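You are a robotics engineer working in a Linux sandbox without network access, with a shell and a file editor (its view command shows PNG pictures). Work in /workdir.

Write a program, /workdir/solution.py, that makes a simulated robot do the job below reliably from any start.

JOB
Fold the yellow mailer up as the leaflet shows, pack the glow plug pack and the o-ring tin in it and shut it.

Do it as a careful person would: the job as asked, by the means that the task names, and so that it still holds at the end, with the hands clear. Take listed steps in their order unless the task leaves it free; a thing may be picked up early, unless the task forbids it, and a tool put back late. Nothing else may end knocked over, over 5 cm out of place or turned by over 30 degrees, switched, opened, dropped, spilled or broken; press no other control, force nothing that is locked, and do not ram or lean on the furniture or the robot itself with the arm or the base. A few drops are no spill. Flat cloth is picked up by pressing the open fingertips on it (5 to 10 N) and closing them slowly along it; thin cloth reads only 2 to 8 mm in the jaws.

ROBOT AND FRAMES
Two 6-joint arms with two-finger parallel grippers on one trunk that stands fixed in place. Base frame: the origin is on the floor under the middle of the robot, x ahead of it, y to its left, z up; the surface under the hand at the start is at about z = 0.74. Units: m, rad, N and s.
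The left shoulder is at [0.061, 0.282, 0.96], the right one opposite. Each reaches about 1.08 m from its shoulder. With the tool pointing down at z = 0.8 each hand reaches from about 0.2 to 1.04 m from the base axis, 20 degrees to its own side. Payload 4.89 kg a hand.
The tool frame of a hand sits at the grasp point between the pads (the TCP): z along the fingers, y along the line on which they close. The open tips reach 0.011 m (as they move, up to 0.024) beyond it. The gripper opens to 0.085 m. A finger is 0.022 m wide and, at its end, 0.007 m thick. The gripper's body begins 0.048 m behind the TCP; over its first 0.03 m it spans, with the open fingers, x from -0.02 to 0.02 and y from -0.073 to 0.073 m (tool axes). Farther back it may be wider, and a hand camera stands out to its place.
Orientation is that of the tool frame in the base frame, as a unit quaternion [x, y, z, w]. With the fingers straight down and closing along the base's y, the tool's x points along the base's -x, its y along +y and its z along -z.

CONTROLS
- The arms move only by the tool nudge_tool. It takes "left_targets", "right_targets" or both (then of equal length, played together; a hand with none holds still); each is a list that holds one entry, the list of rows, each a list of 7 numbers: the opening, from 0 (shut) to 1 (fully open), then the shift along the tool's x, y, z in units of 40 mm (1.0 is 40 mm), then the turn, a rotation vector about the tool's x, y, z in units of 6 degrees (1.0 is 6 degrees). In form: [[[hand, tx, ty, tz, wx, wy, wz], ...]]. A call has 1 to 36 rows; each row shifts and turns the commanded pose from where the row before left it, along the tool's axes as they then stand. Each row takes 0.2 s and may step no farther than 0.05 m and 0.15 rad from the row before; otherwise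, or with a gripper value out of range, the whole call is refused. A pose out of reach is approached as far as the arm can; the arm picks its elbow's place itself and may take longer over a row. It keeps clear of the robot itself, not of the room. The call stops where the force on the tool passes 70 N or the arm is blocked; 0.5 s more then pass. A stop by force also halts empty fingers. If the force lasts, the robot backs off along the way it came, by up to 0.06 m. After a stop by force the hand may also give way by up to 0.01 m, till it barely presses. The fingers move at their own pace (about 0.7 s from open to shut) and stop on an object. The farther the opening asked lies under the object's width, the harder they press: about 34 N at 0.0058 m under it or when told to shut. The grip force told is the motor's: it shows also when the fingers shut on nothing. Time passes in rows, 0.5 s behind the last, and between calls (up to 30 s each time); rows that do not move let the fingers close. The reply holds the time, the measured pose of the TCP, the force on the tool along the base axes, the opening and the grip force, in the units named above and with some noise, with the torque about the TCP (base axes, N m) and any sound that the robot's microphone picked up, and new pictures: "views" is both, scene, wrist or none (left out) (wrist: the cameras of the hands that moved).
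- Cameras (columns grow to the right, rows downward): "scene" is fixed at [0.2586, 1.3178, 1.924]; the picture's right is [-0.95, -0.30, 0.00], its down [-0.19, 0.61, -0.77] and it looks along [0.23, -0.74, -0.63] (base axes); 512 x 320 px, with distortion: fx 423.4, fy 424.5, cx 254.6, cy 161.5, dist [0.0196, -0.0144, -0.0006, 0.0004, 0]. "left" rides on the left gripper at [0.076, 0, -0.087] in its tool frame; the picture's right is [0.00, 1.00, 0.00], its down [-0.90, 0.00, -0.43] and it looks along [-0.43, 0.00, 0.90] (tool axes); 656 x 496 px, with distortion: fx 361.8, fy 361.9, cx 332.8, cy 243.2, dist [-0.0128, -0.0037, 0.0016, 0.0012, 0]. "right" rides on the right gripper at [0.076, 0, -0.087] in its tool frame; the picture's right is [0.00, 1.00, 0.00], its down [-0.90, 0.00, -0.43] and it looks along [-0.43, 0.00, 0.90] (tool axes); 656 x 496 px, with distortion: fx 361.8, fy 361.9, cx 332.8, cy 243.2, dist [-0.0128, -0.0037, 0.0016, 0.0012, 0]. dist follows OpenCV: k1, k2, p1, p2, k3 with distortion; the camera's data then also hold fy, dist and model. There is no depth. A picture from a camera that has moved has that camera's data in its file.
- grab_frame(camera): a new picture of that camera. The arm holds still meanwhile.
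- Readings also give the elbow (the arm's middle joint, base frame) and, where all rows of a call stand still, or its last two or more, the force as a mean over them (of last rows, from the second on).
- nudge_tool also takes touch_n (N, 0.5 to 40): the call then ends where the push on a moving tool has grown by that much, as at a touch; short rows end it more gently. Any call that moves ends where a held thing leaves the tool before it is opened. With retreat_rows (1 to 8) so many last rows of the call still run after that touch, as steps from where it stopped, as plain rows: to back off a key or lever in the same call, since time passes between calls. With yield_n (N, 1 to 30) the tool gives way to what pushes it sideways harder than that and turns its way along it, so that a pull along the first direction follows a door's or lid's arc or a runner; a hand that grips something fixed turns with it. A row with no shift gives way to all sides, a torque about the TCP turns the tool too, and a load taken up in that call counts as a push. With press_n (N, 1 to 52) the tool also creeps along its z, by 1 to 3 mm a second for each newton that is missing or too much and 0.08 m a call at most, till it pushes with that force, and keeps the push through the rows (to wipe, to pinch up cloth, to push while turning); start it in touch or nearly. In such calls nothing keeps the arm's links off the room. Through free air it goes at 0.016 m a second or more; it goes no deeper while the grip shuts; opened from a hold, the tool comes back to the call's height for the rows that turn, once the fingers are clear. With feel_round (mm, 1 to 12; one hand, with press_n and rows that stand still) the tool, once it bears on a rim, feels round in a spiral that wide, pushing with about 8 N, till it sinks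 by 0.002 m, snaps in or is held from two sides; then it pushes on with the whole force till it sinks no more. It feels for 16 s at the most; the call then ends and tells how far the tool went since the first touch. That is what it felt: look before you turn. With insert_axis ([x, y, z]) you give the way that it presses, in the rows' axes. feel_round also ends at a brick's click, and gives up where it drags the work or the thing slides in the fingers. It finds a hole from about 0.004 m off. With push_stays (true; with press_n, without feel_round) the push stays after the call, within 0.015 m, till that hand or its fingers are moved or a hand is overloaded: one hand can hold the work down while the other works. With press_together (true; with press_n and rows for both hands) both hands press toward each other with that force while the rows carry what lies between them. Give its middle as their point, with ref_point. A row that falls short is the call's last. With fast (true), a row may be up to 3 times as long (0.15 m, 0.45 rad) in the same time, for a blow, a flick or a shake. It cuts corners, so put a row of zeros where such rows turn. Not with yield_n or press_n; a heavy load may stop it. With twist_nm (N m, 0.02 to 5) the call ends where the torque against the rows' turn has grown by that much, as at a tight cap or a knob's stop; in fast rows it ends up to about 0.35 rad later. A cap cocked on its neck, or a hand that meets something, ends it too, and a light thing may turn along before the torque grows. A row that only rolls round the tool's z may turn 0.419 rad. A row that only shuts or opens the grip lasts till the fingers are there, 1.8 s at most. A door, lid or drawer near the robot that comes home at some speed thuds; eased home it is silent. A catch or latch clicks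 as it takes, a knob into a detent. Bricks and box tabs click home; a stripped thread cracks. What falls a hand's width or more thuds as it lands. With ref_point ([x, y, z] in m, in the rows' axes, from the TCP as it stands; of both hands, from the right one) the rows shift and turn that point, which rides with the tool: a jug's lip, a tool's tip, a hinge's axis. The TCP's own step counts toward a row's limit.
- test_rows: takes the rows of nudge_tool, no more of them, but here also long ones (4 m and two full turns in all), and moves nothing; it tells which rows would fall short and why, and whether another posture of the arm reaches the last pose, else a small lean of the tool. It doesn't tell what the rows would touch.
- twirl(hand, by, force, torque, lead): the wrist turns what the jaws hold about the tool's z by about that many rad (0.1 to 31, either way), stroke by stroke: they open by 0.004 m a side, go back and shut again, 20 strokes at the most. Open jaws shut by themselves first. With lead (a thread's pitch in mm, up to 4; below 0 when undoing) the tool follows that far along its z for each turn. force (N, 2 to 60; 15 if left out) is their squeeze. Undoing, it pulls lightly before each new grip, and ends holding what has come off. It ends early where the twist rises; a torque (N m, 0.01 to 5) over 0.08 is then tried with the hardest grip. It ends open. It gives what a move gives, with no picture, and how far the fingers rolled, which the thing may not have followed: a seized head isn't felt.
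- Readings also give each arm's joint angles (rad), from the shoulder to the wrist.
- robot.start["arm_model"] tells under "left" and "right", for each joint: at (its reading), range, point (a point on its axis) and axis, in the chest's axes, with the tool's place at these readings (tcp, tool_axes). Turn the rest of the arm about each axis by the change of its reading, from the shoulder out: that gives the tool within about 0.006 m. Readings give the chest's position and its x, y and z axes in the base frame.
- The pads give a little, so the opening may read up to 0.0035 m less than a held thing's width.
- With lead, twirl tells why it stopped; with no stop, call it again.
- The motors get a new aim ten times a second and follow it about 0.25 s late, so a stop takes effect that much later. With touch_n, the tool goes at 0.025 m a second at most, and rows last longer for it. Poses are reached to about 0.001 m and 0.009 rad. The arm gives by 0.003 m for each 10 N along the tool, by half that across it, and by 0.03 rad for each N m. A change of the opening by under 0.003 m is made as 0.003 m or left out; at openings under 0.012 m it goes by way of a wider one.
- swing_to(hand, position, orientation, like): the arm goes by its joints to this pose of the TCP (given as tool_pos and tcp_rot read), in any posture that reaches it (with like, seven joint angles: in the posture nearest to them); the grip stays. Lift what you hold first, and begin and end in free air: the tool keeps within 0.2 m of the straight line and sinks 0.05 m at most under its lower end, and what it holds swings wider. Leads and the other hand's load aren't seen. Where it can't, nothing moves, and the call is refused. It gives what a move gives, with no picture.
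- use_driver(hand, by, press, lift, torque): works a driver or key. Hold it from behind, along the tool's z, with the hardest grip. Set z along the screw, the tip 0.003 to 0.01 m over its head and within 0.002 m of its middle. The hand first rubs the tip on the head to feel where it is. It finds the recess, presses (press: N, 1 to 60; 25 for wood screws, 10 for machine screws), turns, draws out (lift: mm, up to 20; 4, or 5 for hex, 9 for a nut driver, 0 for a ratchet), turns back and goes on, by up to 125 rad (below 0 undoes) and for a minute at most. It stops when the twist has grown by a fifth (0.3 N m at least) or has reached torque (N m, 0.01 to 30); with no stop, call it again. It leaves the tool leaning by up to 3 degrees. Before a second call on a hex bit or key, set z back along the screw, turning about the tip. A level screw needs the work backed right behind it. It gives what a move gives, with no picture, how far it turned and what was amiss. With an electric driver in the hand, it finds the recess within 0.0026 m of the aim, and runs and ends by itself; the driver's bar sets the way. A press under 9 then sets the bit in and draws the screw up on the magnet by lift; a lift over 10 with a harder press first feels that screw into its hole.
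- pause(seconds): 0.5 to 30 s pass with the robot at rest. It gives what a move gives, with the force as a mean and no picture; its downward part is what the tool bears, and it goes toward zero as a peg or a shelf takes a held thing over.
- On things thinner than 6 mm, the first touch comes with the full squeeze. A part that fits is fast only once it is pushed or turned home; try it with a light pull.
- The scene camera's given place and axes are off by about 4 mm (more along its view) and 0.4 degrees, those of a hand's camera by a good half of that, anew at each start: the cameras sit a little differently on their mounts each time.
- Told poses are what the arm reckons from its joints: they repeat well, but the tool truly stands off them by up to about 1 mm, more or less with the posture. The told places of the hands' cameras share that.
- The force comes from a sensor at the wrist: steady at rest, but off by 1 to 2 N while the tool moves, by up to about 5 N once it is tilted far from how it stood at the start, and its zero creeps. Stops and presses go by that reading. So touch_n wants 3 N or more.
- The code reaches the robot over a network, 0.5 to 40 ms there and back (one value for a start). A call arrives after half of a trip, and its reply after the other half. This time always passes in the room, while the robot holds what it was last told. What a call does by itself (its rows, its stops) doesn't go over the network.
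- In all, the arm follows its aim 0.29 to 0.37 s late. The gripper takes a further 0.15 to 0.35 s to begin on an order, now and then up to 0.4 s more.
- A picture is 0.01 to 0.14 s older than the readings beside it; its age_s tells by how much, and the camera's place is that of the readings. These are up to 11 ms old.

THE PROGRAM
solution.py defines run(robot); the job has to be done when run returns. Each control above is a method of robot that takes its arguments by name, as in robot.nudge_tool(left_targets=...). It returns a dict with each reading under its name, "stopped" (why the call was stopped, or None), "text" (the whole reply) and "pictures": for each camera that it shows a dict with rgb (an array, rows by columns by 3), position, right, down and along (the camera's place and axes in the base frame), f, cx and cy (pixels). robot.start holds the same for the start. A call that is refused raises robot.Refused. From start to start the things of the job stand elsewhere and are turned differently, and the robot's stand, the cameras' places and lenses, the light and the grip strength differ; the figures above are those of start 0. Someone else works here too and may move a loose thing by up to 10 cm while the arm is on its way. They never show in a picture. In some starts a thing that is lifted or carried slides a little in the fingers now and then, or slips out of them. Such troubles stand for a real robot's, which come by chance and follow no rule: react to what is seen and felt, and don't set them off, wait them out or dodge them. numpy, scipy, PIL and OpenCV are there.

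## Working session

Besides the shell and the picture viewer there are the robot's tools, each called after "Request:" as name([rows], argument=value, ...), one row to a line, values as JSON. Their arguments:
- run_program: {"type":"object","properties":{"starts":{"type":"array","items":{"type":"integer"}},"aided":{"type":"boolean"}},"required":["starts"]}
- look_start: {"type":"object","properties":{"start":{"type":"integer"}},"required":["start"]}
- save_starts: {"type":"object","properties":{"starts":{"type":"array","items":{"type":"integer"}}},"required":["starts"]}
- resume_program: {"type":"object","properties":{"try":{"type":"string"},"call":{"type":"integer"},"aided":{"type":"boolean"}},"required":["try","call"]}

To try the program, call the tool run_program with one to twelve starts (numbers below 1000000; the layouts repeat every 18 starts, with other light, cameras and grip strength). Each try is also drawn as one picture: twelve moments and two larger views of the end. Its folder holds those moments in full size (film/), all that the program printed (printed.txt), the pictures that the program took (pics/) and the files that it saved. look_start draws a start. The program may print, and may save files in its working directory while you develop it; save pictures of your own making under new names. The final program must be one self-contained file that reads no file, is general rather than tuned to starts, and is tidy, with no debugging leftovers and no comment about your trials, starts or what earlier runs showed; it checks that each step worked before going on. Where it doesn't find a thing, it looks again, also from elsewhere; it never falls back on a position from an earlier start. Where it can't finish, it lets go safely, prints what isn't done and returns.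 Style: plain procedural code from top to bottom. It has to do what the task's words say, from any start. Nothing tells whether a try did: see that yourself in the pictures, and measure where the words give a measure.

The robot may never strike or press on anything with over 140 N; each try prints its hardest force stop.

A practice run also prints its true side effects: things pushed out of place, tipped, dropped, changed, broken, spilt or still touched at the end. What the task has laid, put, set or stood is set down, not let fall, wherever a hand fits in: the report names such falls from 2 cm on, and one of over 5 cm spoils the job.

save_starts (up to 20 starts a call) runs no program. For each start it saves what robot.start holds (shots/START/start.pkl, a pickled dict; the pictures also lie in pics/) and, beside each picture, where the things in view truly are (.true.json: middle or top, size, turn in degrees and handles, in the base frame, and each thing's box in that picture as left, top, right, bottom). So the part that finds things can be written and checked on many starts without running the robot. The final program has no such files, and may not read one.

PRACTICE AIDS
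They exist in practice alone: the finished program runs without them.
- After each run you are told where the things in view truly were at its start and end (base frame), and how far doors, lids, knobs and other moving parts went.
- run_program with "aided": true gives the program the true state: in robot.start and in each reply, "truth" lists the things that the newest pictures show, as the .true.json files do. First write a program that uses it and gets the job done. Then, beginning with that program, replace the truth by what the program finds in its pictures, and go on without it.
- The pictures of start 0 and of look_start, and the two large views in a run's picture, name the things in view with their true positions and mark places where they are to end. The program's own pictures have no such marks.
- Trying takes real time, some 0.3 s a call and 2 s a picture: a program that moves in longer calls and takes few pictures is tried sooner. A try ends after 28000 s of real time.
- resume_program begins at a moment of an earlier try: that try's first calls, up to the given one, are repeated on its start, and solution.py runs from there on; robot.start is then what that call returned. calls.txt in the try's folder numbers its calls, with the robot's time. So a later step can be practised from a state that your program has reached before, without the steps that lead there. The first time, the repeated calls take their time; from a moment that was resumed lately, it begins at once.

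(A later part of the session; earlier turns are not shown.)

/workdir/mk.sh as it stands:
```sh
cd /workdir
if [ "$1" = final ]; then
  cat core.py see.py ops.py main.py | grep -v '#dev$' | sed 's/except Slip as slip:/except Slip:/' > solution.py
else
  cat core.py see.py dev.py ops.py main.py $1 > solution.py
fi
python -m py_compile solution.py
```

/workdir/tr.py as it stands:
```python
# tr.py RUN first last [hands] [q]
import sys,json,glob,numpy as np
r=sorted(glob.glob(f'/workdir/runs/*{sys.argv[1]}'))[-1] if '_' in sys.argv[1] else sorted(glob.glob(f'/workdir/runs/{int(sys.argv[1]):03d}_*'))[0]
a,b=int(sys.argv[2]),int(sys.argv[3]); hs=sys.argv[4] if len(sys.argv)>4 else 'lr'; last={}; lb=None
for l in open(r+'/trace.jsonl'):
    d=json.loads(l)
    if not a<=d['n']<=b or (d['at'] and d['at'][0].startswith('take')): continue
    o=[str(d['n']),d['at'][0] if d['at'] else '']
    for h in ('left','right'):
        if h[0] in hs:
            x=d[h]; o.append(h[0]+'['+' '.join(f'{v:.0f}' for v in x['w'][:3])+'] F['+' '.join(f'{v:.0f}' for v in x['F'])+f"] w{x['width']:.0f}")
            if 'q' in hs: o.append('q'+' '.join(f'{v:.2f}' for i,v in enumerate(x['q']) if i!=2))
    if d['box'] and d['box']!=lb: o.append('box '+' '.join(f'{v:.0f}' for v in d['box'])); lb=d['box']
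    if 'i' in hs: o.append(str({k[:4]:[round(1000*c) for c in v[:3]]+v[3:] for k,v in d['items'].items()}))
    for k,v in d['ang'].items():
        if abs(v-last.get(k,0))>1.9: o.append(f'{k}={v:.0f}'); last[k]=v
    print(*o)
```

```bash
cd /workdir && ls runs | tail -4 && cat main.py && sh mk.sh final && cp solution.py final_v2.py && grep -nE "\b(say|show|keep|compare|note)\(|truth|pickle|open\(|#dev" solution.py; awk '{ if (length>m) m=length } END {print m}' solution.py; python tr.py 51 8 22 lr | cut -c1-170
```

```text
048_start105
049_start103
050_start103
051_start103


# ---------------------------------------------------------------- the job

# The least angles at which a part counts as folded.
WALL_RAISED, EAR_FOLDED, WALL_LOCKED, WING_FOLDED, FLAP_BENT, FLAP_TUCKED, LID_SHUT = 66, 64, 84, 76, 36, 82, 86.5


def fold(what, action, least, remedy=None):
    """Do a step until each part in least is seen folded that far. The remedy comes after each failure."""
    for _ in range(4):
        try:
            action()
        except Slip as slip:
            say('slip', slip)  #dev
            withdraw()
        look(*least)
        if all(S['est'][name] >= angle for name, angle in least.items()):
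            return
        if remedy:
            remedy()
    raise Failed(f'{what} did not stay folded')


def fold_both_ears(side):
    ears = ('back ear', side), ('front ear', side)
    S['est'].update(dict.fromkeys(ears, 0.0))
    fold('an ear', lambda: fold_ears(side), dict.fromkeys(ears, EAR_FOLDED))


def free_side_wall(side):
    """Measure a side wall that has not locked. If it has not even risen, fold its ears farther out of its way."""
    look(('wall', side), ('top', side), ('inner', side))
    if S['est']['wall', side] < 15:
        fold_both_ears(side)


def find_table():
    (S['edge'], S['square']), shots = search('edge of the table', find_edge, least=2)
    S['est'] = find_blank(shots) or search('mailer', find_blank)[0]
    keep('edge', shots)  #dev
    calibrate()
    S['edge'], S['square'] = find_edge(shots) or (S['edge'], S['square'])
    say('edge', round(S['edge'], 1), round(S['square'], 1))  #dev


def run(robot):
    S.update(robot=robot, reply=robot.start, est=first_estimate(), items={}, clicks=0, carrying=False)
    S.update(told={h: measured(h) for h in HANDS}, gap={h: float(np.clip(width(h), 0, 85)) for h in HANDS})
    left_to_do = ['folding the mailer up', 'packing the glow plug pack', 'packing the o-ring tin', 'shutting the mailer']
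    try:
        find_table()
        clear_table()
        position_blank(6)
        calibrate()

        fold('the back wall', raise_back_wall, {'back': WALL_RAISED})
        fold('the front wall', raise_front_wall, {'front': WALL_RAISED})
        for side in (1, -1):
            fold_both_ears(side)
        for side in (-1, 1):
            fold('a side wall', lambda: fold_side_wall(side), {('wall', side): WALL_LOCKED}, lambda: free_side_wall(side))
        left_to_do.pop(0)

        # The tin goes on top of the pack, and both keep clear of where the lid's wings and flap will come.
        x, y, _ = pack('glow plug pack', (0, -10), 20, least=(-8, -20), most=(8, 2))
        left_to_do.pop(0)
        pack('o-ring tin', (x, max(y + 2, -10)), 37, least=(-36, -17), most=(36, 45))
        left_to_do.pop(0)

        for side in (-1, 1):
            fold('a wing of the lid', lambda: fold_wing(side), {('wing', side): WING_FOLDED})
        fold('the tuck flap', bend_flap, {'flap': FLAP_BENT})
        fold('the lid', shut_lid, {'lid': LID_SHUT, 'flap': FLAP_TUCKED})
        print('The mailer is folded, packed and shut.')
    except (Failed, Slip) as trouble:
        withdraw()
        print(f'Stopped: {trouble}. Not done: {", ".join(left_to_do)}.')
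134
8 pinch:239 l[-191 -69 250] F[-1 -1 -0] w0 r[64 -55 82] F[1 -0 0] w46 box 519 1 -86 0 front=83 back=78 lfe=86 lbe=78 rfe=85 rbe=82
9 pinch:240 l[-191 -69 250] F[-1 -1 -0] w0 r[43 -55 21] F[1 0 0] w46 lwa=5
10 pinch:241 l[-191 -69 250] F[-1 -1 0] w0 r[43 -52 23] F[1 -1 0] w3 box 520 0 -86 0 front=90
11 stand:219 l[-191 -69 250] F[-1 -1 0] w0 r[42 -52 21] F[1 -0 0] w3
12 shift:213 l[-191 -69 250] F[-1 -1 -0] w0 r[42 -52 21] F[1 -1 3] w3 back=76
13 swing_in:1051 l[-117 93 24] F[-2 -2 0] w0 r[42 -51 21] F[-2 -1 5] w3 box 521 0 -86 0 lt=32
14 swing_in:1052 l[-68 30 23] F[-43 20 5] w0 r[53 -61 19] F[37 -24 7] w4 box 509 -18 -81 1 front=93 back=73 lbe=131 lwa=0 lt=63 li=5
15 swing_in:1053 l[-66 31 23] F[-41 20 4] w0 r[53 -61 19] F[38 -24 6] w4 box 509 -19 -81 1
16 swing_in:1055 l[-92 33 20] F[-2 2 0] w0 r[42 -54 19] F[2 -5 0] w5 box 516 -6 -80 2 front=91 back=78 lbe=78 lt=34 li=2
17 swing_in:1056 l[-186 20 75] F[-2 -2 -1] w0 r[42 -52 20] F[1 -0 0] w3 box 521 -12 -86 1 back=74 lwa=4 lt=24 li=-2
18 swing_in:1051 l[-117 -89 25] F[-2 -2 0] w0 r[42 -52 20] F[1 -0 0] w3
19 swing_in:1052 l[-54 -21 20] F[-2 -1 -0] w0 r[42 -52 20] F[1 -1 0] w3 box 521 -12 -86 0 back=72 lfe=132
20 swing_in:1053 l[-54 -21 20] F[-2 -1 -0] w0 r[42 -52 20] F[1 -1 0] w3
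21 swing_in:1055 l[-92 -28 20] F[-2 -2 -1] w0 r[42 -52 20] F[-0 -0 0] w3 lfe=87 lwa=1 lt=21
22 swing_in:1056 l[-186 -22 75] F[-2 -2 -0] w0 r[42 -52 20] F[0 -0 1] w3 lwa=4 lt=24
```

Request:
run_program(starts=[106,107,108,109,110,111,121])

```text
start 106: the program ran to its end; ended at 668 s after 332 calls; force stops 0; side effects: none; picture: runs/052_start106/film.png
truly, at the start (base frame, m): yellow mailer middle [0.612, 0.0, 0.741], turned -89.0 degrees; glow plug pack middle [0.701, 0.25, 0.748], turned -83.0 degrees; yellow mailer inside top [0.616, 0.0, 0.743], turned -89.0 degrees; o-ring tin middle [0.539, -0.286, 0.748], turned -61.0 degrees; yellow mailer right inner wall middle [0.616, -0.178, 0.741], turned to -0.0 degrees (shut 90.0, open 0.0); yellow mailer right wall top middle [0.616, -0.146, 0.741], turned to -0.0 degrees (shut 90.0, open 0.0); yellow mailer left front ear middle [0.531, 0.101, 0.741], turned to -0.0 degrees (shut 90.0, open 0.0); yellow mailer left inner wall middle [0.608, 0.178, 0.741], turned to -0.0 degrees (shut 90.0, open 0.0); yellow mailer left wall top middle [0.609, 0.146, 0.741], turned to -0.0 degrees (shut 90.0, open 0.0); yellow mailer right outer wall middle [0.615, -0.113, 0.741], turned to -0.0 degrees (shut 90.0, open 0.0); yellow mailer left outer wall middle [0.61, 0.113, 0.741], turned to -0.0 degrees (shut 90.0, open 0.0); yellow mailer right back ear middle [0.694, -0.101, 0.741], turned to 0.0 degrees (shut 90.0, open 0.0); yellow mailer right front ear middle [0.535, -0.104, 0.741], turned to -0.0 degrees (shut 90.0, open 0.0); yellow mailer left back ear middle [0.69, 0.104, 0.741], turned to 0.0 degrees (shut 90.0, open 0.0); yellow mailer front wall middle [0.532, -0.002, 0.741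], turned to 0.0 degrees (shut 90.0, open 0.0); yellow mailer right lid wing middle [0.775, -0.09, 0.741], turned to 0.0 degrees (shut 90.0, open 0.0)
truly, at the end (base frame, m): yellow mailer left wall top middle [0.562, 0.085, 0.8], turned to 91.3 degrees (shut 90.0, open 0.0); yellow mailer right wall top middle [0.565, -0.075, 0.8], turned to 93.6 degrees (shut 90.0, open 0.0); yellow mailer left outer wall middle [0.562, 0.088, 0.771], turned to 89.5 degrees (shut 90.0, open 0.0); yellow mailer left lid wing middle [0.564, 0.077, 0.777], turned to 89.0 degrees (shut 90.0, open 0.0); yellow mailer right outer wall middle [0.565, -0.079, 0.771], turned to 89.5 degrees (shut 90.0, open 0.0); yellow mailer right lid wing middle [0.566, -0.067, 0.777], turned to 89.0 degrees (shut 90.0, open 0.0); yellow mailer left inner wall middle [0.562, 0.081, 0.772], turned to 88.0 degrees (shut 90.0, open 0.0); yellow mailer right inner wall middle [0.565, -0.071, 0.771], turned to 85.7 degrees (shut 90.0, open 0.0); yellow mailer lid middle [0.564, 0.005, 0.798], turned to 91.4 degrees (shut 90.0, open 0.0); yellow mailer front wall middle [0.512, 0.004, 0.771], turned to 89.3 degrees (shut 90.0, open 0.0); yellow mailer tuck flap middle [0.515, 0.004, 0.77], turned to 88.2 degrees (shut 90.0, open 0.0); yellow mailer back wall middle [0.615, 0.006, 0.771], turned to 91.2 degrees (shut 90.0, open 0.0)
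truly, parts that move: yellow mailer right inner wall turns from 90 (shut) to 0 (open) degrees: -0 at the start, -0 to 108.6 on the way, 85.7 at the end; yellow mailer right wall top turns from 90 (shut) to 0 (open) degrees: -0 at the start, -0 to 99.2 on the way, 93.6 at the end; yellow mailer left front ear turns from 90 (shut) to 0 (open) degrees: -0 at the start, -5 to 145.7 on the way, 89.4 at the end; yellow mailer left inner wall turns from 90 (shut) to 0 (open) degrees: -0 at the start, -0 to 108.8 on the way, 88 at the end; yellow mailer left wall top turns from 90 (shut) to 0 (open) degrees: -0 at the start, -0 to 93.8 on the way, 91.3 at the end; yellow mailer right outer wall turns from 90 (shut) to 0 (open) degrees: -0 at the start, -0 to 90.4 on the way, 89.5 at the end; yellow mailer left outer wall turns from 90 (shut) to 0 (open) degrees: -0 at the start, -0 to 90.4 on the way, 89.5 at the end; yellow mailer right back ear turns from 90 (shut) to 0 (open) degrees: 0 at the start, -2.6 to 143.4 on the way, 89.5 at the end
The mailer is folded, packed and shut.

start 107: the program ran to its end; ended at 701 s after 349 calls; force stops 0; side effects: none; picture: runs/052_start107/film.png
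truly, at the start (base frame, m): yellow mailer middle [0.659, -0.109, 0.741], turned 70.0 degrees; glow plug pack middle [0.712, 0.124, 0.748], turned -15.0 degrees; yellow mailer inside top [0.656, -0.107, 0.743], turned 70.0 degrees; o-ring tin middle [0.657, -0.434, 0.748], turned 169.0 degrees; yellow mailer left inner wall middle [0.598, -0.275, 0.741], turned to -0.0 degrees (shut 90.0, open 0.0); yellow mailer left wall top middle [0.609, -0.245, 0.741], turned to -0.0 degrees (shut 90.0, open 0.0); yellow mailer left back ear middle [0.549, -0.177, 0.741], turned to 0.0 degrees (shut 90.0, open 0.0); yellow mailer left outer wall middle [0.62, -0.215, 0.741], turned to -0.0 degrees (shut 90.0, open 0.0); yellow mailer left lid wing middle [0.476, -0.141, 0.741], turned to 0.0 degrees (shut 90.0, open 0.0); yellow mailer left front ear middle [0.699, -0.232, 0.741], turned to -0.0 degrees (shut 90.0, open 0.0); yellow mailer back wall middle [0.583, -0.081, 0.741], turned to -0.0 degrees (shut 90.0, open 0.0); yellow mailer right lid wing middle [0.541, 0.035, 0.741], turned to 0.0 degrees (shut 90.0, open 0.0); yellow mailer right back ear middle [0.62, 0.015, 0.741], turned to 0.0 degrees (shut 90.0, open 0.0); yellow mailer lid middle [0.509, -0.053, 0.741], turned to -0.0 degrees (shut 90.0, open 0.0); yellow mailer front wall middle [0.735, -0.137, 0.741], turned to 0.0 degrees (shut 90.0, open 0.0); yellow mailer tuck flap middle [0.438, -0.027, 0.741], turned to -0.0 degrees (shut 90.0, open 0.0)
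truly, at the end (base frame, m): yellow mailer right wall top middle [0.567, -0.077, 0.8], turned to 93.3 degrees (shut 90.0, open 0.0); yellow mailer left wall top middle [0.561, 0.083, 0.8], turned to 92.4 degrees (shut 90.0, open 0.0); yellow mailer right outer wall middle [0.567, -0.081, 0.771], turned to 89.5 degrees (shut 90.0, open 0.0); yellow mailer right lid wing middle [0.568, -0.069, 0.777], turned to 89.0 degrees (shut 90.0, open 0.0); yellow mailer left outer wall middle [0.561, 0.086, 0.771], turned to 89.5 degrees (shut 90.0, open 0.0); yellow mailer left lid wing middle [0.563, 0.075, 0.777], turned to 89.0 degrees (shut 90.0, open 0.0); yellow mailer right inner wall middle [0.567, -0.073, 0.771], turned to 86.0 degrees (shut 90.0, open 0.0); yellow mailer left inner wall middle [0.561, 0.079, 0.772], turned to 86.9 degrees (shut 90.0, open 0.0); yellow mailer lid middle [0.565, 0.003, 0.798], turned to 91.2 degrees (shut 90.0, open 0.0); yellow mailer front wall middle [0.512, 0.001, 0.771], turned to 89.3 degrees (shut 90.0, open 0.0); yellow mailer tuck flap middle [0.515, 0.001, 0.77], turned to 88.4 degrees (shut 90.0, open 0.0); yellow mailer back wall middle [0.615, 0.005, 0.771], turned to 91.1 degrees (shut 90.0, open 0.0)
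truly, parts that move: yellow mailer left inner wall turns from 90 (shut) to 0 (open) degrees: -0 at the start, -0 to 109.1 on the way, 86.9 at the end; yellow mailer left wall top turns from 90 (shut) to 0 (open) degrees: -0 at the start, -0 to 94.8 on the way, 92.4 at the end; yellow mailer left back ear turns from 90 (shut) to 0 (open) degrees: 0 at the start, -2.6 to 143.3 on the way, 89.5 at the end; yellow mailer left outer wall turns from 90 (shut) to 0 (open) degrees: -0 at the start, -0 to 90.3 on the way, 89.5 at the end; yellow mailer left lid wing turns from 90 (shut) to 0 (open) degrees: 0 at the start, 0 to 149.6 on the way, 89 at the end; yellow mailer left front ear turns from 90 (shut) to 0 (open) degrees: -0 at the start, -6.7 to 148.9 on the way, 89.4 at the end; yellow mailer back wall turns from 90 (shut) to 0 (open) degrees: -0 at the start, -0.1 to 135.8 on the way, 91.1 at the end; yellow mailer right lid wing turns from 90 (shut) to 0 (open) degrees: 0 at the start, 0 to 149.9 on the way, 89 at the end
The mailer is folded, packed and shut.

start 108: the program ran to its end; ended at 687 s after 346 calls; force stops 0; side effects: none; picture: runs/052_start108/film.png
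truly, at the start (base frame, m): yellow mailer middle [0.666, 0.014, 0.741], turned -103.0 degrees; glow plug pack middle [0.641, 0.406, 0.748], turned -94.0 degrees; yellow mailer inside top [0.67, 0.013, 0.743], turned -103.0 degrees; o-ring tin middle [0.667, -0.319, 0.748], turned 173.0 degrees; yellow mailer right inner wall middle [0.626, -0.159, 0.741], turned to -0.0 degrees (shut 90.0, open 0.0); yellow mailer left inner wall middle [0.707, 0.187, 0.741], turned to -0.0 degrees (shut 90.0, open 0.0); yellow mailer right wall top middle [0.633, -0.128, 0.741], turned to -0.0 degrees (shut 90.0, open 0.0); yellow mailer right back ear middle [0.72, -0.104, 0.741], turned to 0.0 degrees (shut 90.0, open 0.0); yellow mailer right lid wing middle [0.801, -0.113, 0.741], turned to 0.0 degrees (shut 90.0, open 0.0); yellow mailer right outer wall middle [0.64, -0.096, 0.741], turned to -0.0 degrees (shut 90.0, open 0.0); yellow mailer left wall top middle [0.699, 0.156, 0.741], turned to -0.0 degrees (shut 90.0, open 0.0); yellow mailer left front ear middle [0.612, 0.132, 0.741], turned to -0.0 degrees (shut 90.0, open 0.0); yellow mailer left outer wall middle [0.692, 0.124, 0.741], turned to -0.0 degrees (shut 90.0, open 0.0); yellow mailer right front ear middle [0.565, -0.067, 0.741], turned to -0.0 degrees (shut 90.0, open 0.0); yellow mailer back wall middle [0.745, -0.004, 0.741], turned to -0.0 degrees (shut 90.0, open 0.0); yellow mailer lid middle [0.822, -0.022, 0.741], turned to -0.0 degrees (shut 90.0, open 0.0)
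truly, at the end (base frame, m): yellow mailer right wall top middle [0.558, -0.074, 0.8], turned to 93.6 degrees (shut 90.0, open 0.0); yellow mailer left wall top middle [0.564, 0.086, 0.8], turned to 93.1 degrees (shut 90.0, open 0.0); yellow mailer right outer wall middle [0.558, -0.078, 0.771], turned to 89.5 degrees (shut 90.0, open 0.0); yellow mailer right lid wing middle [0.56, -0.067, 0.777], turned to 88.9 degrees (shut 90.0, open 0.0); yellow mailer left outer wall middle [0.564, 0.089, 0.771], turned to 89.5 degrees (shut 90.0, open 0.0); yellow mailer left lid wing middle [0.564, 0.078, 0.777], turned to 88.9 degrees (shut 90.0, open 0.0); yellow mailer right inner wall middle [0.558, -0.071, 0.771], turned to 85.7 degrees (shut 90.0, open 0.0); yellow mailer left inner wall middle [0.563, 0.082, 0.771], turned to 86.2 degrees (shut 90.0, open 0.0); yellow mailer lid middle [0.561, 0.006, 0.799], turned to 91.0 degrees (shut 90.0, open 0.0); yellow mailer front wall middle [0.509, 0.007, 0.771], turned to 89.3 degrees (shut 90.0, open 0.0); yellow mailer tuck flap middle [0.512, 0.007, 0.771], turned to 88.6 degrees (shut 90.0, open 0.0); yellow mailer back wall middle [0.612, 0.004, 0.771], turned to 91.1 degrees (shut 90.0, open 0.0)
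truly, parts that move: yellow mailer right inner wall turns from 90 (shut) to 0 (open) degrees: -0 at the start, -0 to 104.6 on the way, 85.7 at the end; yellow mailer left inner wall turns from 90 (shut) to 0 (open) degrees: -0 at the start, -0 to 109.7 on the way, 86.2 at the end; yellow mailer right wall top turns from 90 (shut) to 0 (open) degrees: -0 at the start, -0 to 98.9 on the way, 93.6 at the end; yellow mailer right back ear turns from 90 (shut) to 0 (open) degrees: 0 at the start, -0.5 to 146.7 on the way, 89.5 at the end; yellow mailer right lid wing turns from 90 (shut) to 0 (open) degrees: 0 at the start, 0 to 149.4 on the way, 88.9 at the end; yellow mailer right outer wall turns from 90 (shut) to 0 (open) degrees: -0 at the start, -0 to 90.4 on the way, 89.5 at the end; yellow mailer left wall top turns from 90 (shut) to 0 (open) degrees: -0 at the start, -0 to 94.8 on the way, 93.1 at the end; yellow mailer left front ear turns from 90 (shut) to 0 (open) degrees: -0 at the start, -5.3 to 146.3 on the way, 89.4 at the end
The mailer is folded, packed and shut.

start 109: the program ran to its end; ended at 647 s after 332 calls; force stops 0; side effects: none; picture: runs/052_start109/film.png
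truly, at the start (base frame, m): yellow mailer middle [0.625, 0.003, 0.741], turned -66.0 degrees; glow plug pack middle [0.643, 0.298, 0.748], turned -25.0 degrees; yellow mailer inside top [0.629, 0.005, 0.743], turned -66.0 degrees; o-ring tin middle [0.738, -0.268, 0.748], turned 80.0 degrees; yellow mailer left inner wall middle [0.552, 0.165, 0.741], turned to -0.0 degrees (shut 90.0, open 0.0); yellow mailer left back ear middle [0.655, 0.129, 0.741], turned to 0.0 degrees (shut 90.0, open 0.0); yellow mailer left wall top middle [0.565, 0.136, 0.741], turned to -0.0 degrees (shut 90.0, open 0.0); yellow mailer left lid wing middle [0.733, 0.155, 0.741], turned to 0.0 degrees (shut 90.0, open 0.0); yellow mailer left outer wall middle [0.578, 0.106, 0.741], turned to -0.0 degrees (shut 90.0, open 0.0); yellow mailer left front ear middle [0.51, 0.064, 0.741], turned to -0.0 degrees (shut 90.0, open 0.0); yellow mailer right front ear middle [0.595, -0.123, 0.741], turned to -0.0 degrees (shut 90.0, open 0.0); yellow mailer back wall middle [0.699, 0.037, 0.741], turned to -0.0 degrees (shut 90.0, open 0.0); yellow mailer lid middle [0.771, 0.069, 0.741], turned to -0.0 degrees (shut 90.0, open 0.0); yellow mailer tuck flap middle [0.84, 0.1, 0.741], turned to -0.0 degrees (shut 90.0, open 0.0); yellow mailer right inner wall middle [0.698, -0.159, 0.741], turned to -0.0 degrees (shut 90.0, open 0.0); yellow mailer right wall top middle [0.685, -0.13, 0.741], turned to -0.0 degrees (shut 90.0, open 0.0)
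truly, at the end (base frame, m): yellow mailer right wall top middle [0.565, -0.076, 0.8], turned to 93.5 degrees (shut 90.0, open 0.0); yellow mailer left wall top middle [0.557, 0.084, 0.8], turned to 92.6 degrees (shut 90.0, open 0.0); yellow mailer right lid wing middle [0.565, -0.068, 0.778], turned to 88.9 degrees (shut 90.0, open 0.0); yellow mailer right outer wall middle [0.565, -0.079, 0.771], turned to 89.5 degrees (shut 90.0, open 0.0); yellow mailer left lid wing middle [0.558, 0.077, 0.778], turned to 88.9 degrees (shut 90.0, open 0.0); yellow mailer left outer wall middle [0.557, 0.088, 0.771], turned to 89.5 degrees (shut 90.0, open 0.0); yellow mailer right inner wall middle [0.564, -0.072, 0.771], turned to 85.8 degrees (shut 90.0, open 0.0); yellow mailer left inner wall middle [0.557, 0.08, 0.772], turned to 86.7 degrees (shut 90.0, open 0.0); yellow mailer lid middle [0.561, 0.004, 0.8], turned to 90.0 degrees (shut 90.0, open 0.0); yellow mailer tuck flap middle [0.512, 0.002, 0.773], turned to 89.6 degrees (shut 90.0, open 0.0); yellow mailer front wall middle [0.509, 0.002, 0.771], turned to 89.3 degrees (shut 90.0, open 0.0); yellow mailer back wall middle [0.612, 0.007, 0.771], turned to 91.1 degrees (shut 90.0, open 0.0)
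truly, parts that move: yellow mailer left inner wall turns from 90 (shut) to 0 (open) degrees: -0 at the start, -0 to 109.2 on the way, 86.7 at the end; yellow mailer left back ear turns from 90 (shut) to 0 (open) degrees: 0 at the start, -1.7 to 144.1 on the way, 89.5 at the end; yellow mailer left wall top turns from 90 (shut) to 0 (open) degrees: -0 at the start, -0 to 94.8 on the way, 92.6 at the end; yellow mailer left lid wing turns from 90 (shut) to 0 (open) degrees: 0 at the start, 0 to 147.6 on the way, 88.9 at the end; yellow mailer left outer wall turns from 90 (shut) to 0 (open) degrees: -0 at the start, -0 to 90.4 on the way, 89.5 at the end; yellow mailer left front ear turns from 90 (shut) to 0 (open) degrees: -0 at the start, -8.3 to 148.9 on the way, 89.4 at the end; yellow mailer right front ear turns from 90 (shut) to 0 (open) degrees: -0 at the start, -8.3 to 143.9 on the way, 89.4 at the end; yellow mailer back wall turns from 90 (shut) to 0 (open) degrees: -0 at the start, -0 to 135.2 on the way, 91.1 at the end
The mailer is folded, packed and shut.

start 110: the program ran to its end; ended at 654 s after 331 calls; force stops 0; side effects: none; picture: runs/052_start110/film.png
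truly, at the start (base frame, m): yellow mailer middle [0.774, -0.042, 0.741], turned -28.0 degrees; glow plug pack middle [0.842, 0.278, 0.748], turned 177.0 degrees; yellow mailer inside top [0.776, -0.039, 0.743], turned -28.0 degrees; o-ring tin middle [0.583, -0.308, 0.748], turned -119.0 degrees; yellow mailer left front ear middle [0.646, -0.065, 0.741], turned to -0.0 degrees (shut 90.0, open 0.0); yellow mailer front wall middle [0.736, -0.114, 0.741], turned to 0.0 degrees (shut 90.0, open 0.0); yellow mailer left inner wall middle [0.617, 0.041, 0.741], turned to -0.0 degrees (shut 90.0, open 0.0); yellow mailer left lid wing middle [0.766, 0.143, 0.741], turned to 0.0 degrees (shut 90.0, open 0.0); yellow mailer left outer wall middle [0.674, 0.01, 0.741], turned to -0.0 degrees (shut 90.0, open 0.0); yellow mailer right front ear middle [0.828, -0.16, 0.741], turned to -0.0 degrees (shut 90.0, open 0.0); yellow mailer left back ear middle [0.72, 0.076, 0.741], turned to 0.0 degrees (shut 90.0, open 0.0); yellow mailer left wall top middle [0.645, 0.026, 0.741], turned to -0.0 degrees (shut 90.0, open 0.0); yellow mailer right outer wall middle [0.874, -0.095, 0.741], turned to -0.0 degrees (shut 90.0, open 0.0); yellow mailer lid middle [0.849, 0.1, 0.741], turned to -0.0 degrees (shut 90.0, open 0.0); yellow mailer right wall top middle [0.903, -0.11, 0.741], turned to -0.0 degrees (shut 90.0, open 0.0)
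truly, at the end (base frame, m): yellow mailer right wall top middle [0.618, -0.08, 0.8], turned to 93.5 degrees (shut 90.0, open 0.0); yellow mailer left wall top middle [0.604, 0.08, 0.8], turned to 93.0 degrees (shut 90.0, open 0.0); yellow mailer right lid wing middle [0.618, -0.072, 0.778], turned to 88.9 degrees (shut 90.0, open 0.0); yellow mailer right outer wall middle [0.619, -0.083, 0.771], turned to 89.5 degrees (shut 90.0, open 0.0); yellow mailer left lid wing middle [0.605, 0.072, 0.778], turned to 88.9 degrees (shut 90.0, open 0.0); yellow mailer left outer wall middle [0.604, 0.083, 0.771], turned to 89.5 degrees (shut 90.0, open 0.0); yellow mailer right inner wall middle [0.618, -0.076, 0.771], turned to 85.8 degrees (shut 90.0, open 0.0); yellow mailer left inner wall middle [0.604, 0.076, 0.771], turned to 86.3 degrees (shut 90.0, open 0.0); yellow mailer lid middle [0.611, 0.0, 0.799], turned to 90.5 degrees (shut 90.0, open 0.0); yellow mailer tuck flap middle [0.562, -0.004, 0.772], turned to 89.1 degrees (shut 90.0, open 0.0); yellow mailer front wall middle [0.559, -0.004, 0.771], turned to 89.3 degrees (shut 90.0, open 0.0); yellow mailer back wall middle [0.662, 0.005, 0.771], turned to 91.1 degrees (shut 90.0, open 0.0)
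truly, parts that move: yellow mailer left front ear turns from 90 (shut) to 0 (open) degrees: -0 at the start, -5.5 to 145.3 on the way, 89.4 at the end; yellow mailer front wall turns from 90 (shut) to 0 (open) degrees: 0 at the start, -2.6 to 137.4 on the way, 89.3 at the end; yellow mailer left inner wall turns from 90 (shut) to 0 (open) degrees: -0 at the start, -0 to 108.1 on the way, 86.3 at the end; yellow mailer left lid wing turns from 90 (shut) to 0 (open) degrees: 0 at the start, 0 to 148.4 on the way, 88.9 at the end; yellow mailer left outer wall turns from 90 (shut) to 0 (open) degrees: -0 at the start, -0 to 90.4 on the way, 89.5 at the end; yellow mailer right front ear turns from 90 (shut) to 0 (open) degrees: -0 at the start, -5.5 to 146.6 on the way, 89.4 at the end; yellow mailer left back ear turns from 90 (shut) to 0 (open) degrees: 0 at the start, -1.5 to 145.5 on the way, 89.5 at the end; yellow mailer left wall top turns from 90 (shut) to 0 (open) degrees: -0 at the start, -0 to 94.9 on the way, 93 at the end
The mailer is folded, packed and shut.

start 111: the program ran to its end; ended at 657 s after 320 calls; force stops 0; side effects: none; picture: runs/052_start111/film.png
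truly, at the start (base frame, m): yellow mailer middle [0.633, -0.12, 0.741], turned -104.0 degrees; glow plug pack middle [0.718, 0.223, 0.748], turned 102.0 degrees; yellow mailer inside top [0.637, -0.121, 0.743], turned -104.0 degrees; o-ring tin middle [0.532, -0.498, 0.748], turned -88.0 degrees; yellow mailer right inner wall middle [0.589, -0.292, 0.741], turned to -0.0 degrees (shut 90.0, open 0.0); yellow mailer left front ear middle [0.581, -0.001, 0.741], turned to -0.0 degrees (shut 90.0, open 0.0); yellow mailer right wall top middle [0.597, -0.261, 0.741], turned to -0.0 degrees (shut 90.0, open 0.0); yellow mailer left inner wall middle [0.677, 0.053, 0.741], turned to -0.0 degrees (shut 90.0, open 0.0); yellow mailer right outer wall middle [0.605, -0.229, 0.741], turned to -0.0 degrees (shut 90.0, open 0.0); yellow mailer left wall top middle [0.669, 0.022, 0.741], turned to -0.0 degrees (shut 90.0, open 0.0); yellow mailer left outer wall middle [0.661, -0.01, 0.741], turned to -0.0 degrees (shut 90.0, open 0.0); yellow mailer right front ear middle [0.531, -0.199, 0.741], turned to -0.0 degrees (shut 90.0, open 0.0); yellow mailer right back ear middle [0.685, -0.239, 0.741], turned to 0.0 degrees (shut 90.0, open 0.0); yellow mailer front wall middle [0.555, -0.1, 0.741], turned to 0.0 degrees (shut 90.0, open 0.0); yellow mailer left back ear middle [0.736, -0.04, 0.741], turned to 0.0 degrees (shut 90.0, open 0.0); yellow mailer right lid wing middle [0.766, -0.25, 0.741], turned to 0.0 degrees (shut 90.0, open 0.0)
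truly, at the end (base frame, m): yellow mailer right wall top middle [0.558, -0.076, 0.8], turned to 93.9 degrees (shut 90.0, open 0.0); yellow mailer left wall top middle [0.564, 0.085, 0.8], turned to 92.6 degrees (shut 90.0, open 0.0); yellow mailer right outer wall middle [0.558, -0.079, 0.771], turned to 89.5 degrees (shut 90.0, open 0.0); yellow mailer right lid wing middle [0.559, -0.068, 0.777], turned to 89.3 degrees (shut 90.0, open 0.0); yellow mailer left outer wall middle [0.564, 0.088, 0.771], turned to 89.5 degrees (shut 90.0, open 0.0); yellow mailer left lid wing middle [0.565, 0.077, 0.777], turned to 88.9 degrees (shut 90.0, open 0.0); yellow mailer right inner wall middle [0.558, -0.072, 0.771], turned to 85.4 degrees (shut 90.0, open 0.0); yellow mailer left inner wall middle [0.564, 0.081, 0.772], turned to 86.7 degrees (shut 90.0, open 0.0); yellow mailer lid middle [0.561, 0.005, 0.799], turned to 90.8 degrees (shut 90.0, open 0.0); yellow mailer tuck flap middle [0.512, 0.006, 0.771], turned to 88.8 degrees (shut 90.0, open 0.0); yellow mailer front wall middle [0.509, 0.006, 0.771], turned to 89.3 degrees (shut 90.0, open 0.0); yellow mailer back wall middle [0.612, 0.003, 0.771], turned to 91.1 degrees (shut 90.0, open 0.0)
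truly, parts that move: yellow mailer right inner wall turns from 90 (shut) to 0 (open) degrees: -0 at the start, -0 to 108.8 on the way, 85.4 at the end; yellow mailer left front ear turns from 90 (shut) to 0 (open) degrees: -0 at the start, -6.6 to 145.7 on the way, 89.4 at the end; yellow mailer right wall top turns from 90 (shut) to 0 (open) degrees: -0 at the start, -0 to 99 on the way, 93.9 at the end; yellow mailer left inner wall turns from 90 (shut) to 0 (open) degrees: -0 at the start, -0 to 108.4 on the way, 86.7 at the end; yellow mailer right outer wall turns from 90 (shut) to 0 (open) degrees: -0 at the start, -0 to 90.4 on the way, 89.5 at the end; yellow mailer left wall top turns from 90 (shut) to 0 (open) degrees: -0 at the start, -0 to 94.8 on the way, 92.6 at the end; yellow mailer left outer wall turns from 90 (shut) to 0 (open) degrees: -0 at the start, -0 to 90.3 on the way, 89.5 at the end; yellow mailer right front ear turns from 90 (shut) to 0 (open) degrees: -0 at the start, -6.6 to 145.9 on the way, 89.4 at the end
The mailer is folded, packed and shut.

start 121: the program ran to its end; ended at 684 s after 348 calls; force stops 0; side effects: none; picture: runs/052_start121/film.png
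truly, at the start (base frame, m): yellow mailer middle [0.689, 0.016, 0.741], turned 78.0 degrees; glow plug pack middle [0.737, 0.244, 0.748], turned 162.0 degrees; yellow mailer inside top [0.685, 0.017, 0.743], turned 78.0 degrees; o-ring tin middle [0.652, -0.337, 0.748], turned 94.0 degrees; yellow mailer left inner wall middle [0.653, -0.158, 0.741], turned to -0.0 degrees (shut 90.0, open 0.0); yellow mailer left back ear middle [0.59, -0.068, 0.741], turned to 0.0 degrees (shut 90.0, open 0.0); yellow mailer left lid wing middle [0.513, -0.043, 0.741], turned to 0.0 degrees (shut 90.0, open 0.0); yellow mailer left wall top middle [0.66, -0.127, 0.741], turned to -0.0 degrees (shut 90.0, open 0.0); yellow mailer left outer wall middle [0.666, -0.095, 0.741], turned to -0.0 degrees (shut 90.0, open 0.0); yellow mailer right inner wall middle [0.724, 0.19, 0.741], turned to -0.0 degrees (shut 90.0, open 0.0); yellow mailer right lid wing middle [0.55, 0.14, 0.741], turned to 0.0 degrees (shut 90.0, open 0.0); yellow mailer right back ear middle [0.631, 0.132, 0.741], turned to 0.0 degrees (shut 90.0, open 0.0); yellow mailer back wall middle [0.609, 0.032, 0.741], turned to -0.0 degrees (shut 90.0, open 0.0); yellow mailer left front ear middle [0.746, -0.1, 0.741], turned to -0.0 degrees (shut 90.0, open 0.0); yellow mailer lid middle [0.532, 0.048, 0.741], turned to -0.0 degrees (shut 90.0, open 0.0); yellow mailer right wall top middle [0.718, 0.159, 0.741], turned to -0.0 degrees (shut 90.0, open 0.0)
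truly, at the end (base frame, m): yellow mailer right wall top middle [0.565, -0.075, 0.8], turned to 93.7 degrees (shut 90.0, open 0.0); yellow mailer left wall top middle [0.557, 0.085, 0.8], turned to 93.1 degrees (shut 90.0, open 0.0); yellow mailer right lid wing middle [0.565, -0.067, 0.778], turned to 88.9 degrees (shut 90.0, open 0.0); yellow mailer right outer wall middle [0.565, -0.078, 0.771], turned to 89.5 degrees (shut 90.0, open 0.0); yellow mailer left lid wing middle [0.558, 0.078, 0.778], turned to 88.9 degrees (shut 90.0, open 0.0); yellow mailer left outer wall middle [0.557, 0.089, 0.771], turned to 89.5 degrees (shut 90.0, open 0.0); yellow mailer right inner wall middle [0.565, -0.071, 0.771], turned to 85.6 degrees (shut 90.0, open 0.0); yellow mailer left inner wall middle [0.557, 0.082, 0.771], turned to 86.2 degrees (shut 90.0, open 0.0); yellow mailer lid middle [0.561, 0.005, 0.799], turned to 90.6 degrees (shut 90.0, open 0.0); yellow mailer tuck flap middle [0.512, 0.003, 0.772], turned to 89.0 degrees (shut 90.0, open 0.0); yellow mailer front wall middle [0.509, 0.003, 0.771], turned to 89.4 degrees (shut 90.0, open 0.0); yellow mailer back wall middle [0.612, 0.008, 0.771], turned to 91.0 degrees (shut 90.0, open 0.0)
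truly, parts that move: yellow mailer left inner wall turns from 90 (shut) to 0 (open) degrees: -0 at the start, -0 to 109.2 on the way, 86.2 at the end; yellow mailer left back ear turns from 90 (shut) to 0 (open) degrees: 0 at the start, -2.6 to 144.9 on the way, 89.5 at the end; yellow mailer left lid wing turns from 90 (shut) to 0 (open) degrees: 0 at the start, 0 to 145.6 on the way, 88.9 at the end; yellow mailer left wall top turns from 90 (shut) to 0 (open) degrees: -0 at the start, -0 to 94.7 on the way, 93.1 at the end; yellow mailer left outer wall turns from 90 (shut) to 0 (open) degrees: -0 at the start, -0 to 90.3 on the way, 89.5 at the end; yellow mailer right inner wall turns from 90 (shut) to 0 (open) degrees: -0 at the start, -0 to 108.5 on the way, 85.6 at the end; yellow mailer right lid wing turns from 90 (shut) to 0 (open) degrees: 0 at the start, 0 to 150.9 on the way, 88.9 at the end; yellow mailer right back ear turns from 90 (shut) to 0 (open) degrees: 0 at the start, -2.6 to 146.9 on the way, 89.5 at the end
The mailer is folded, packed and shut.
```

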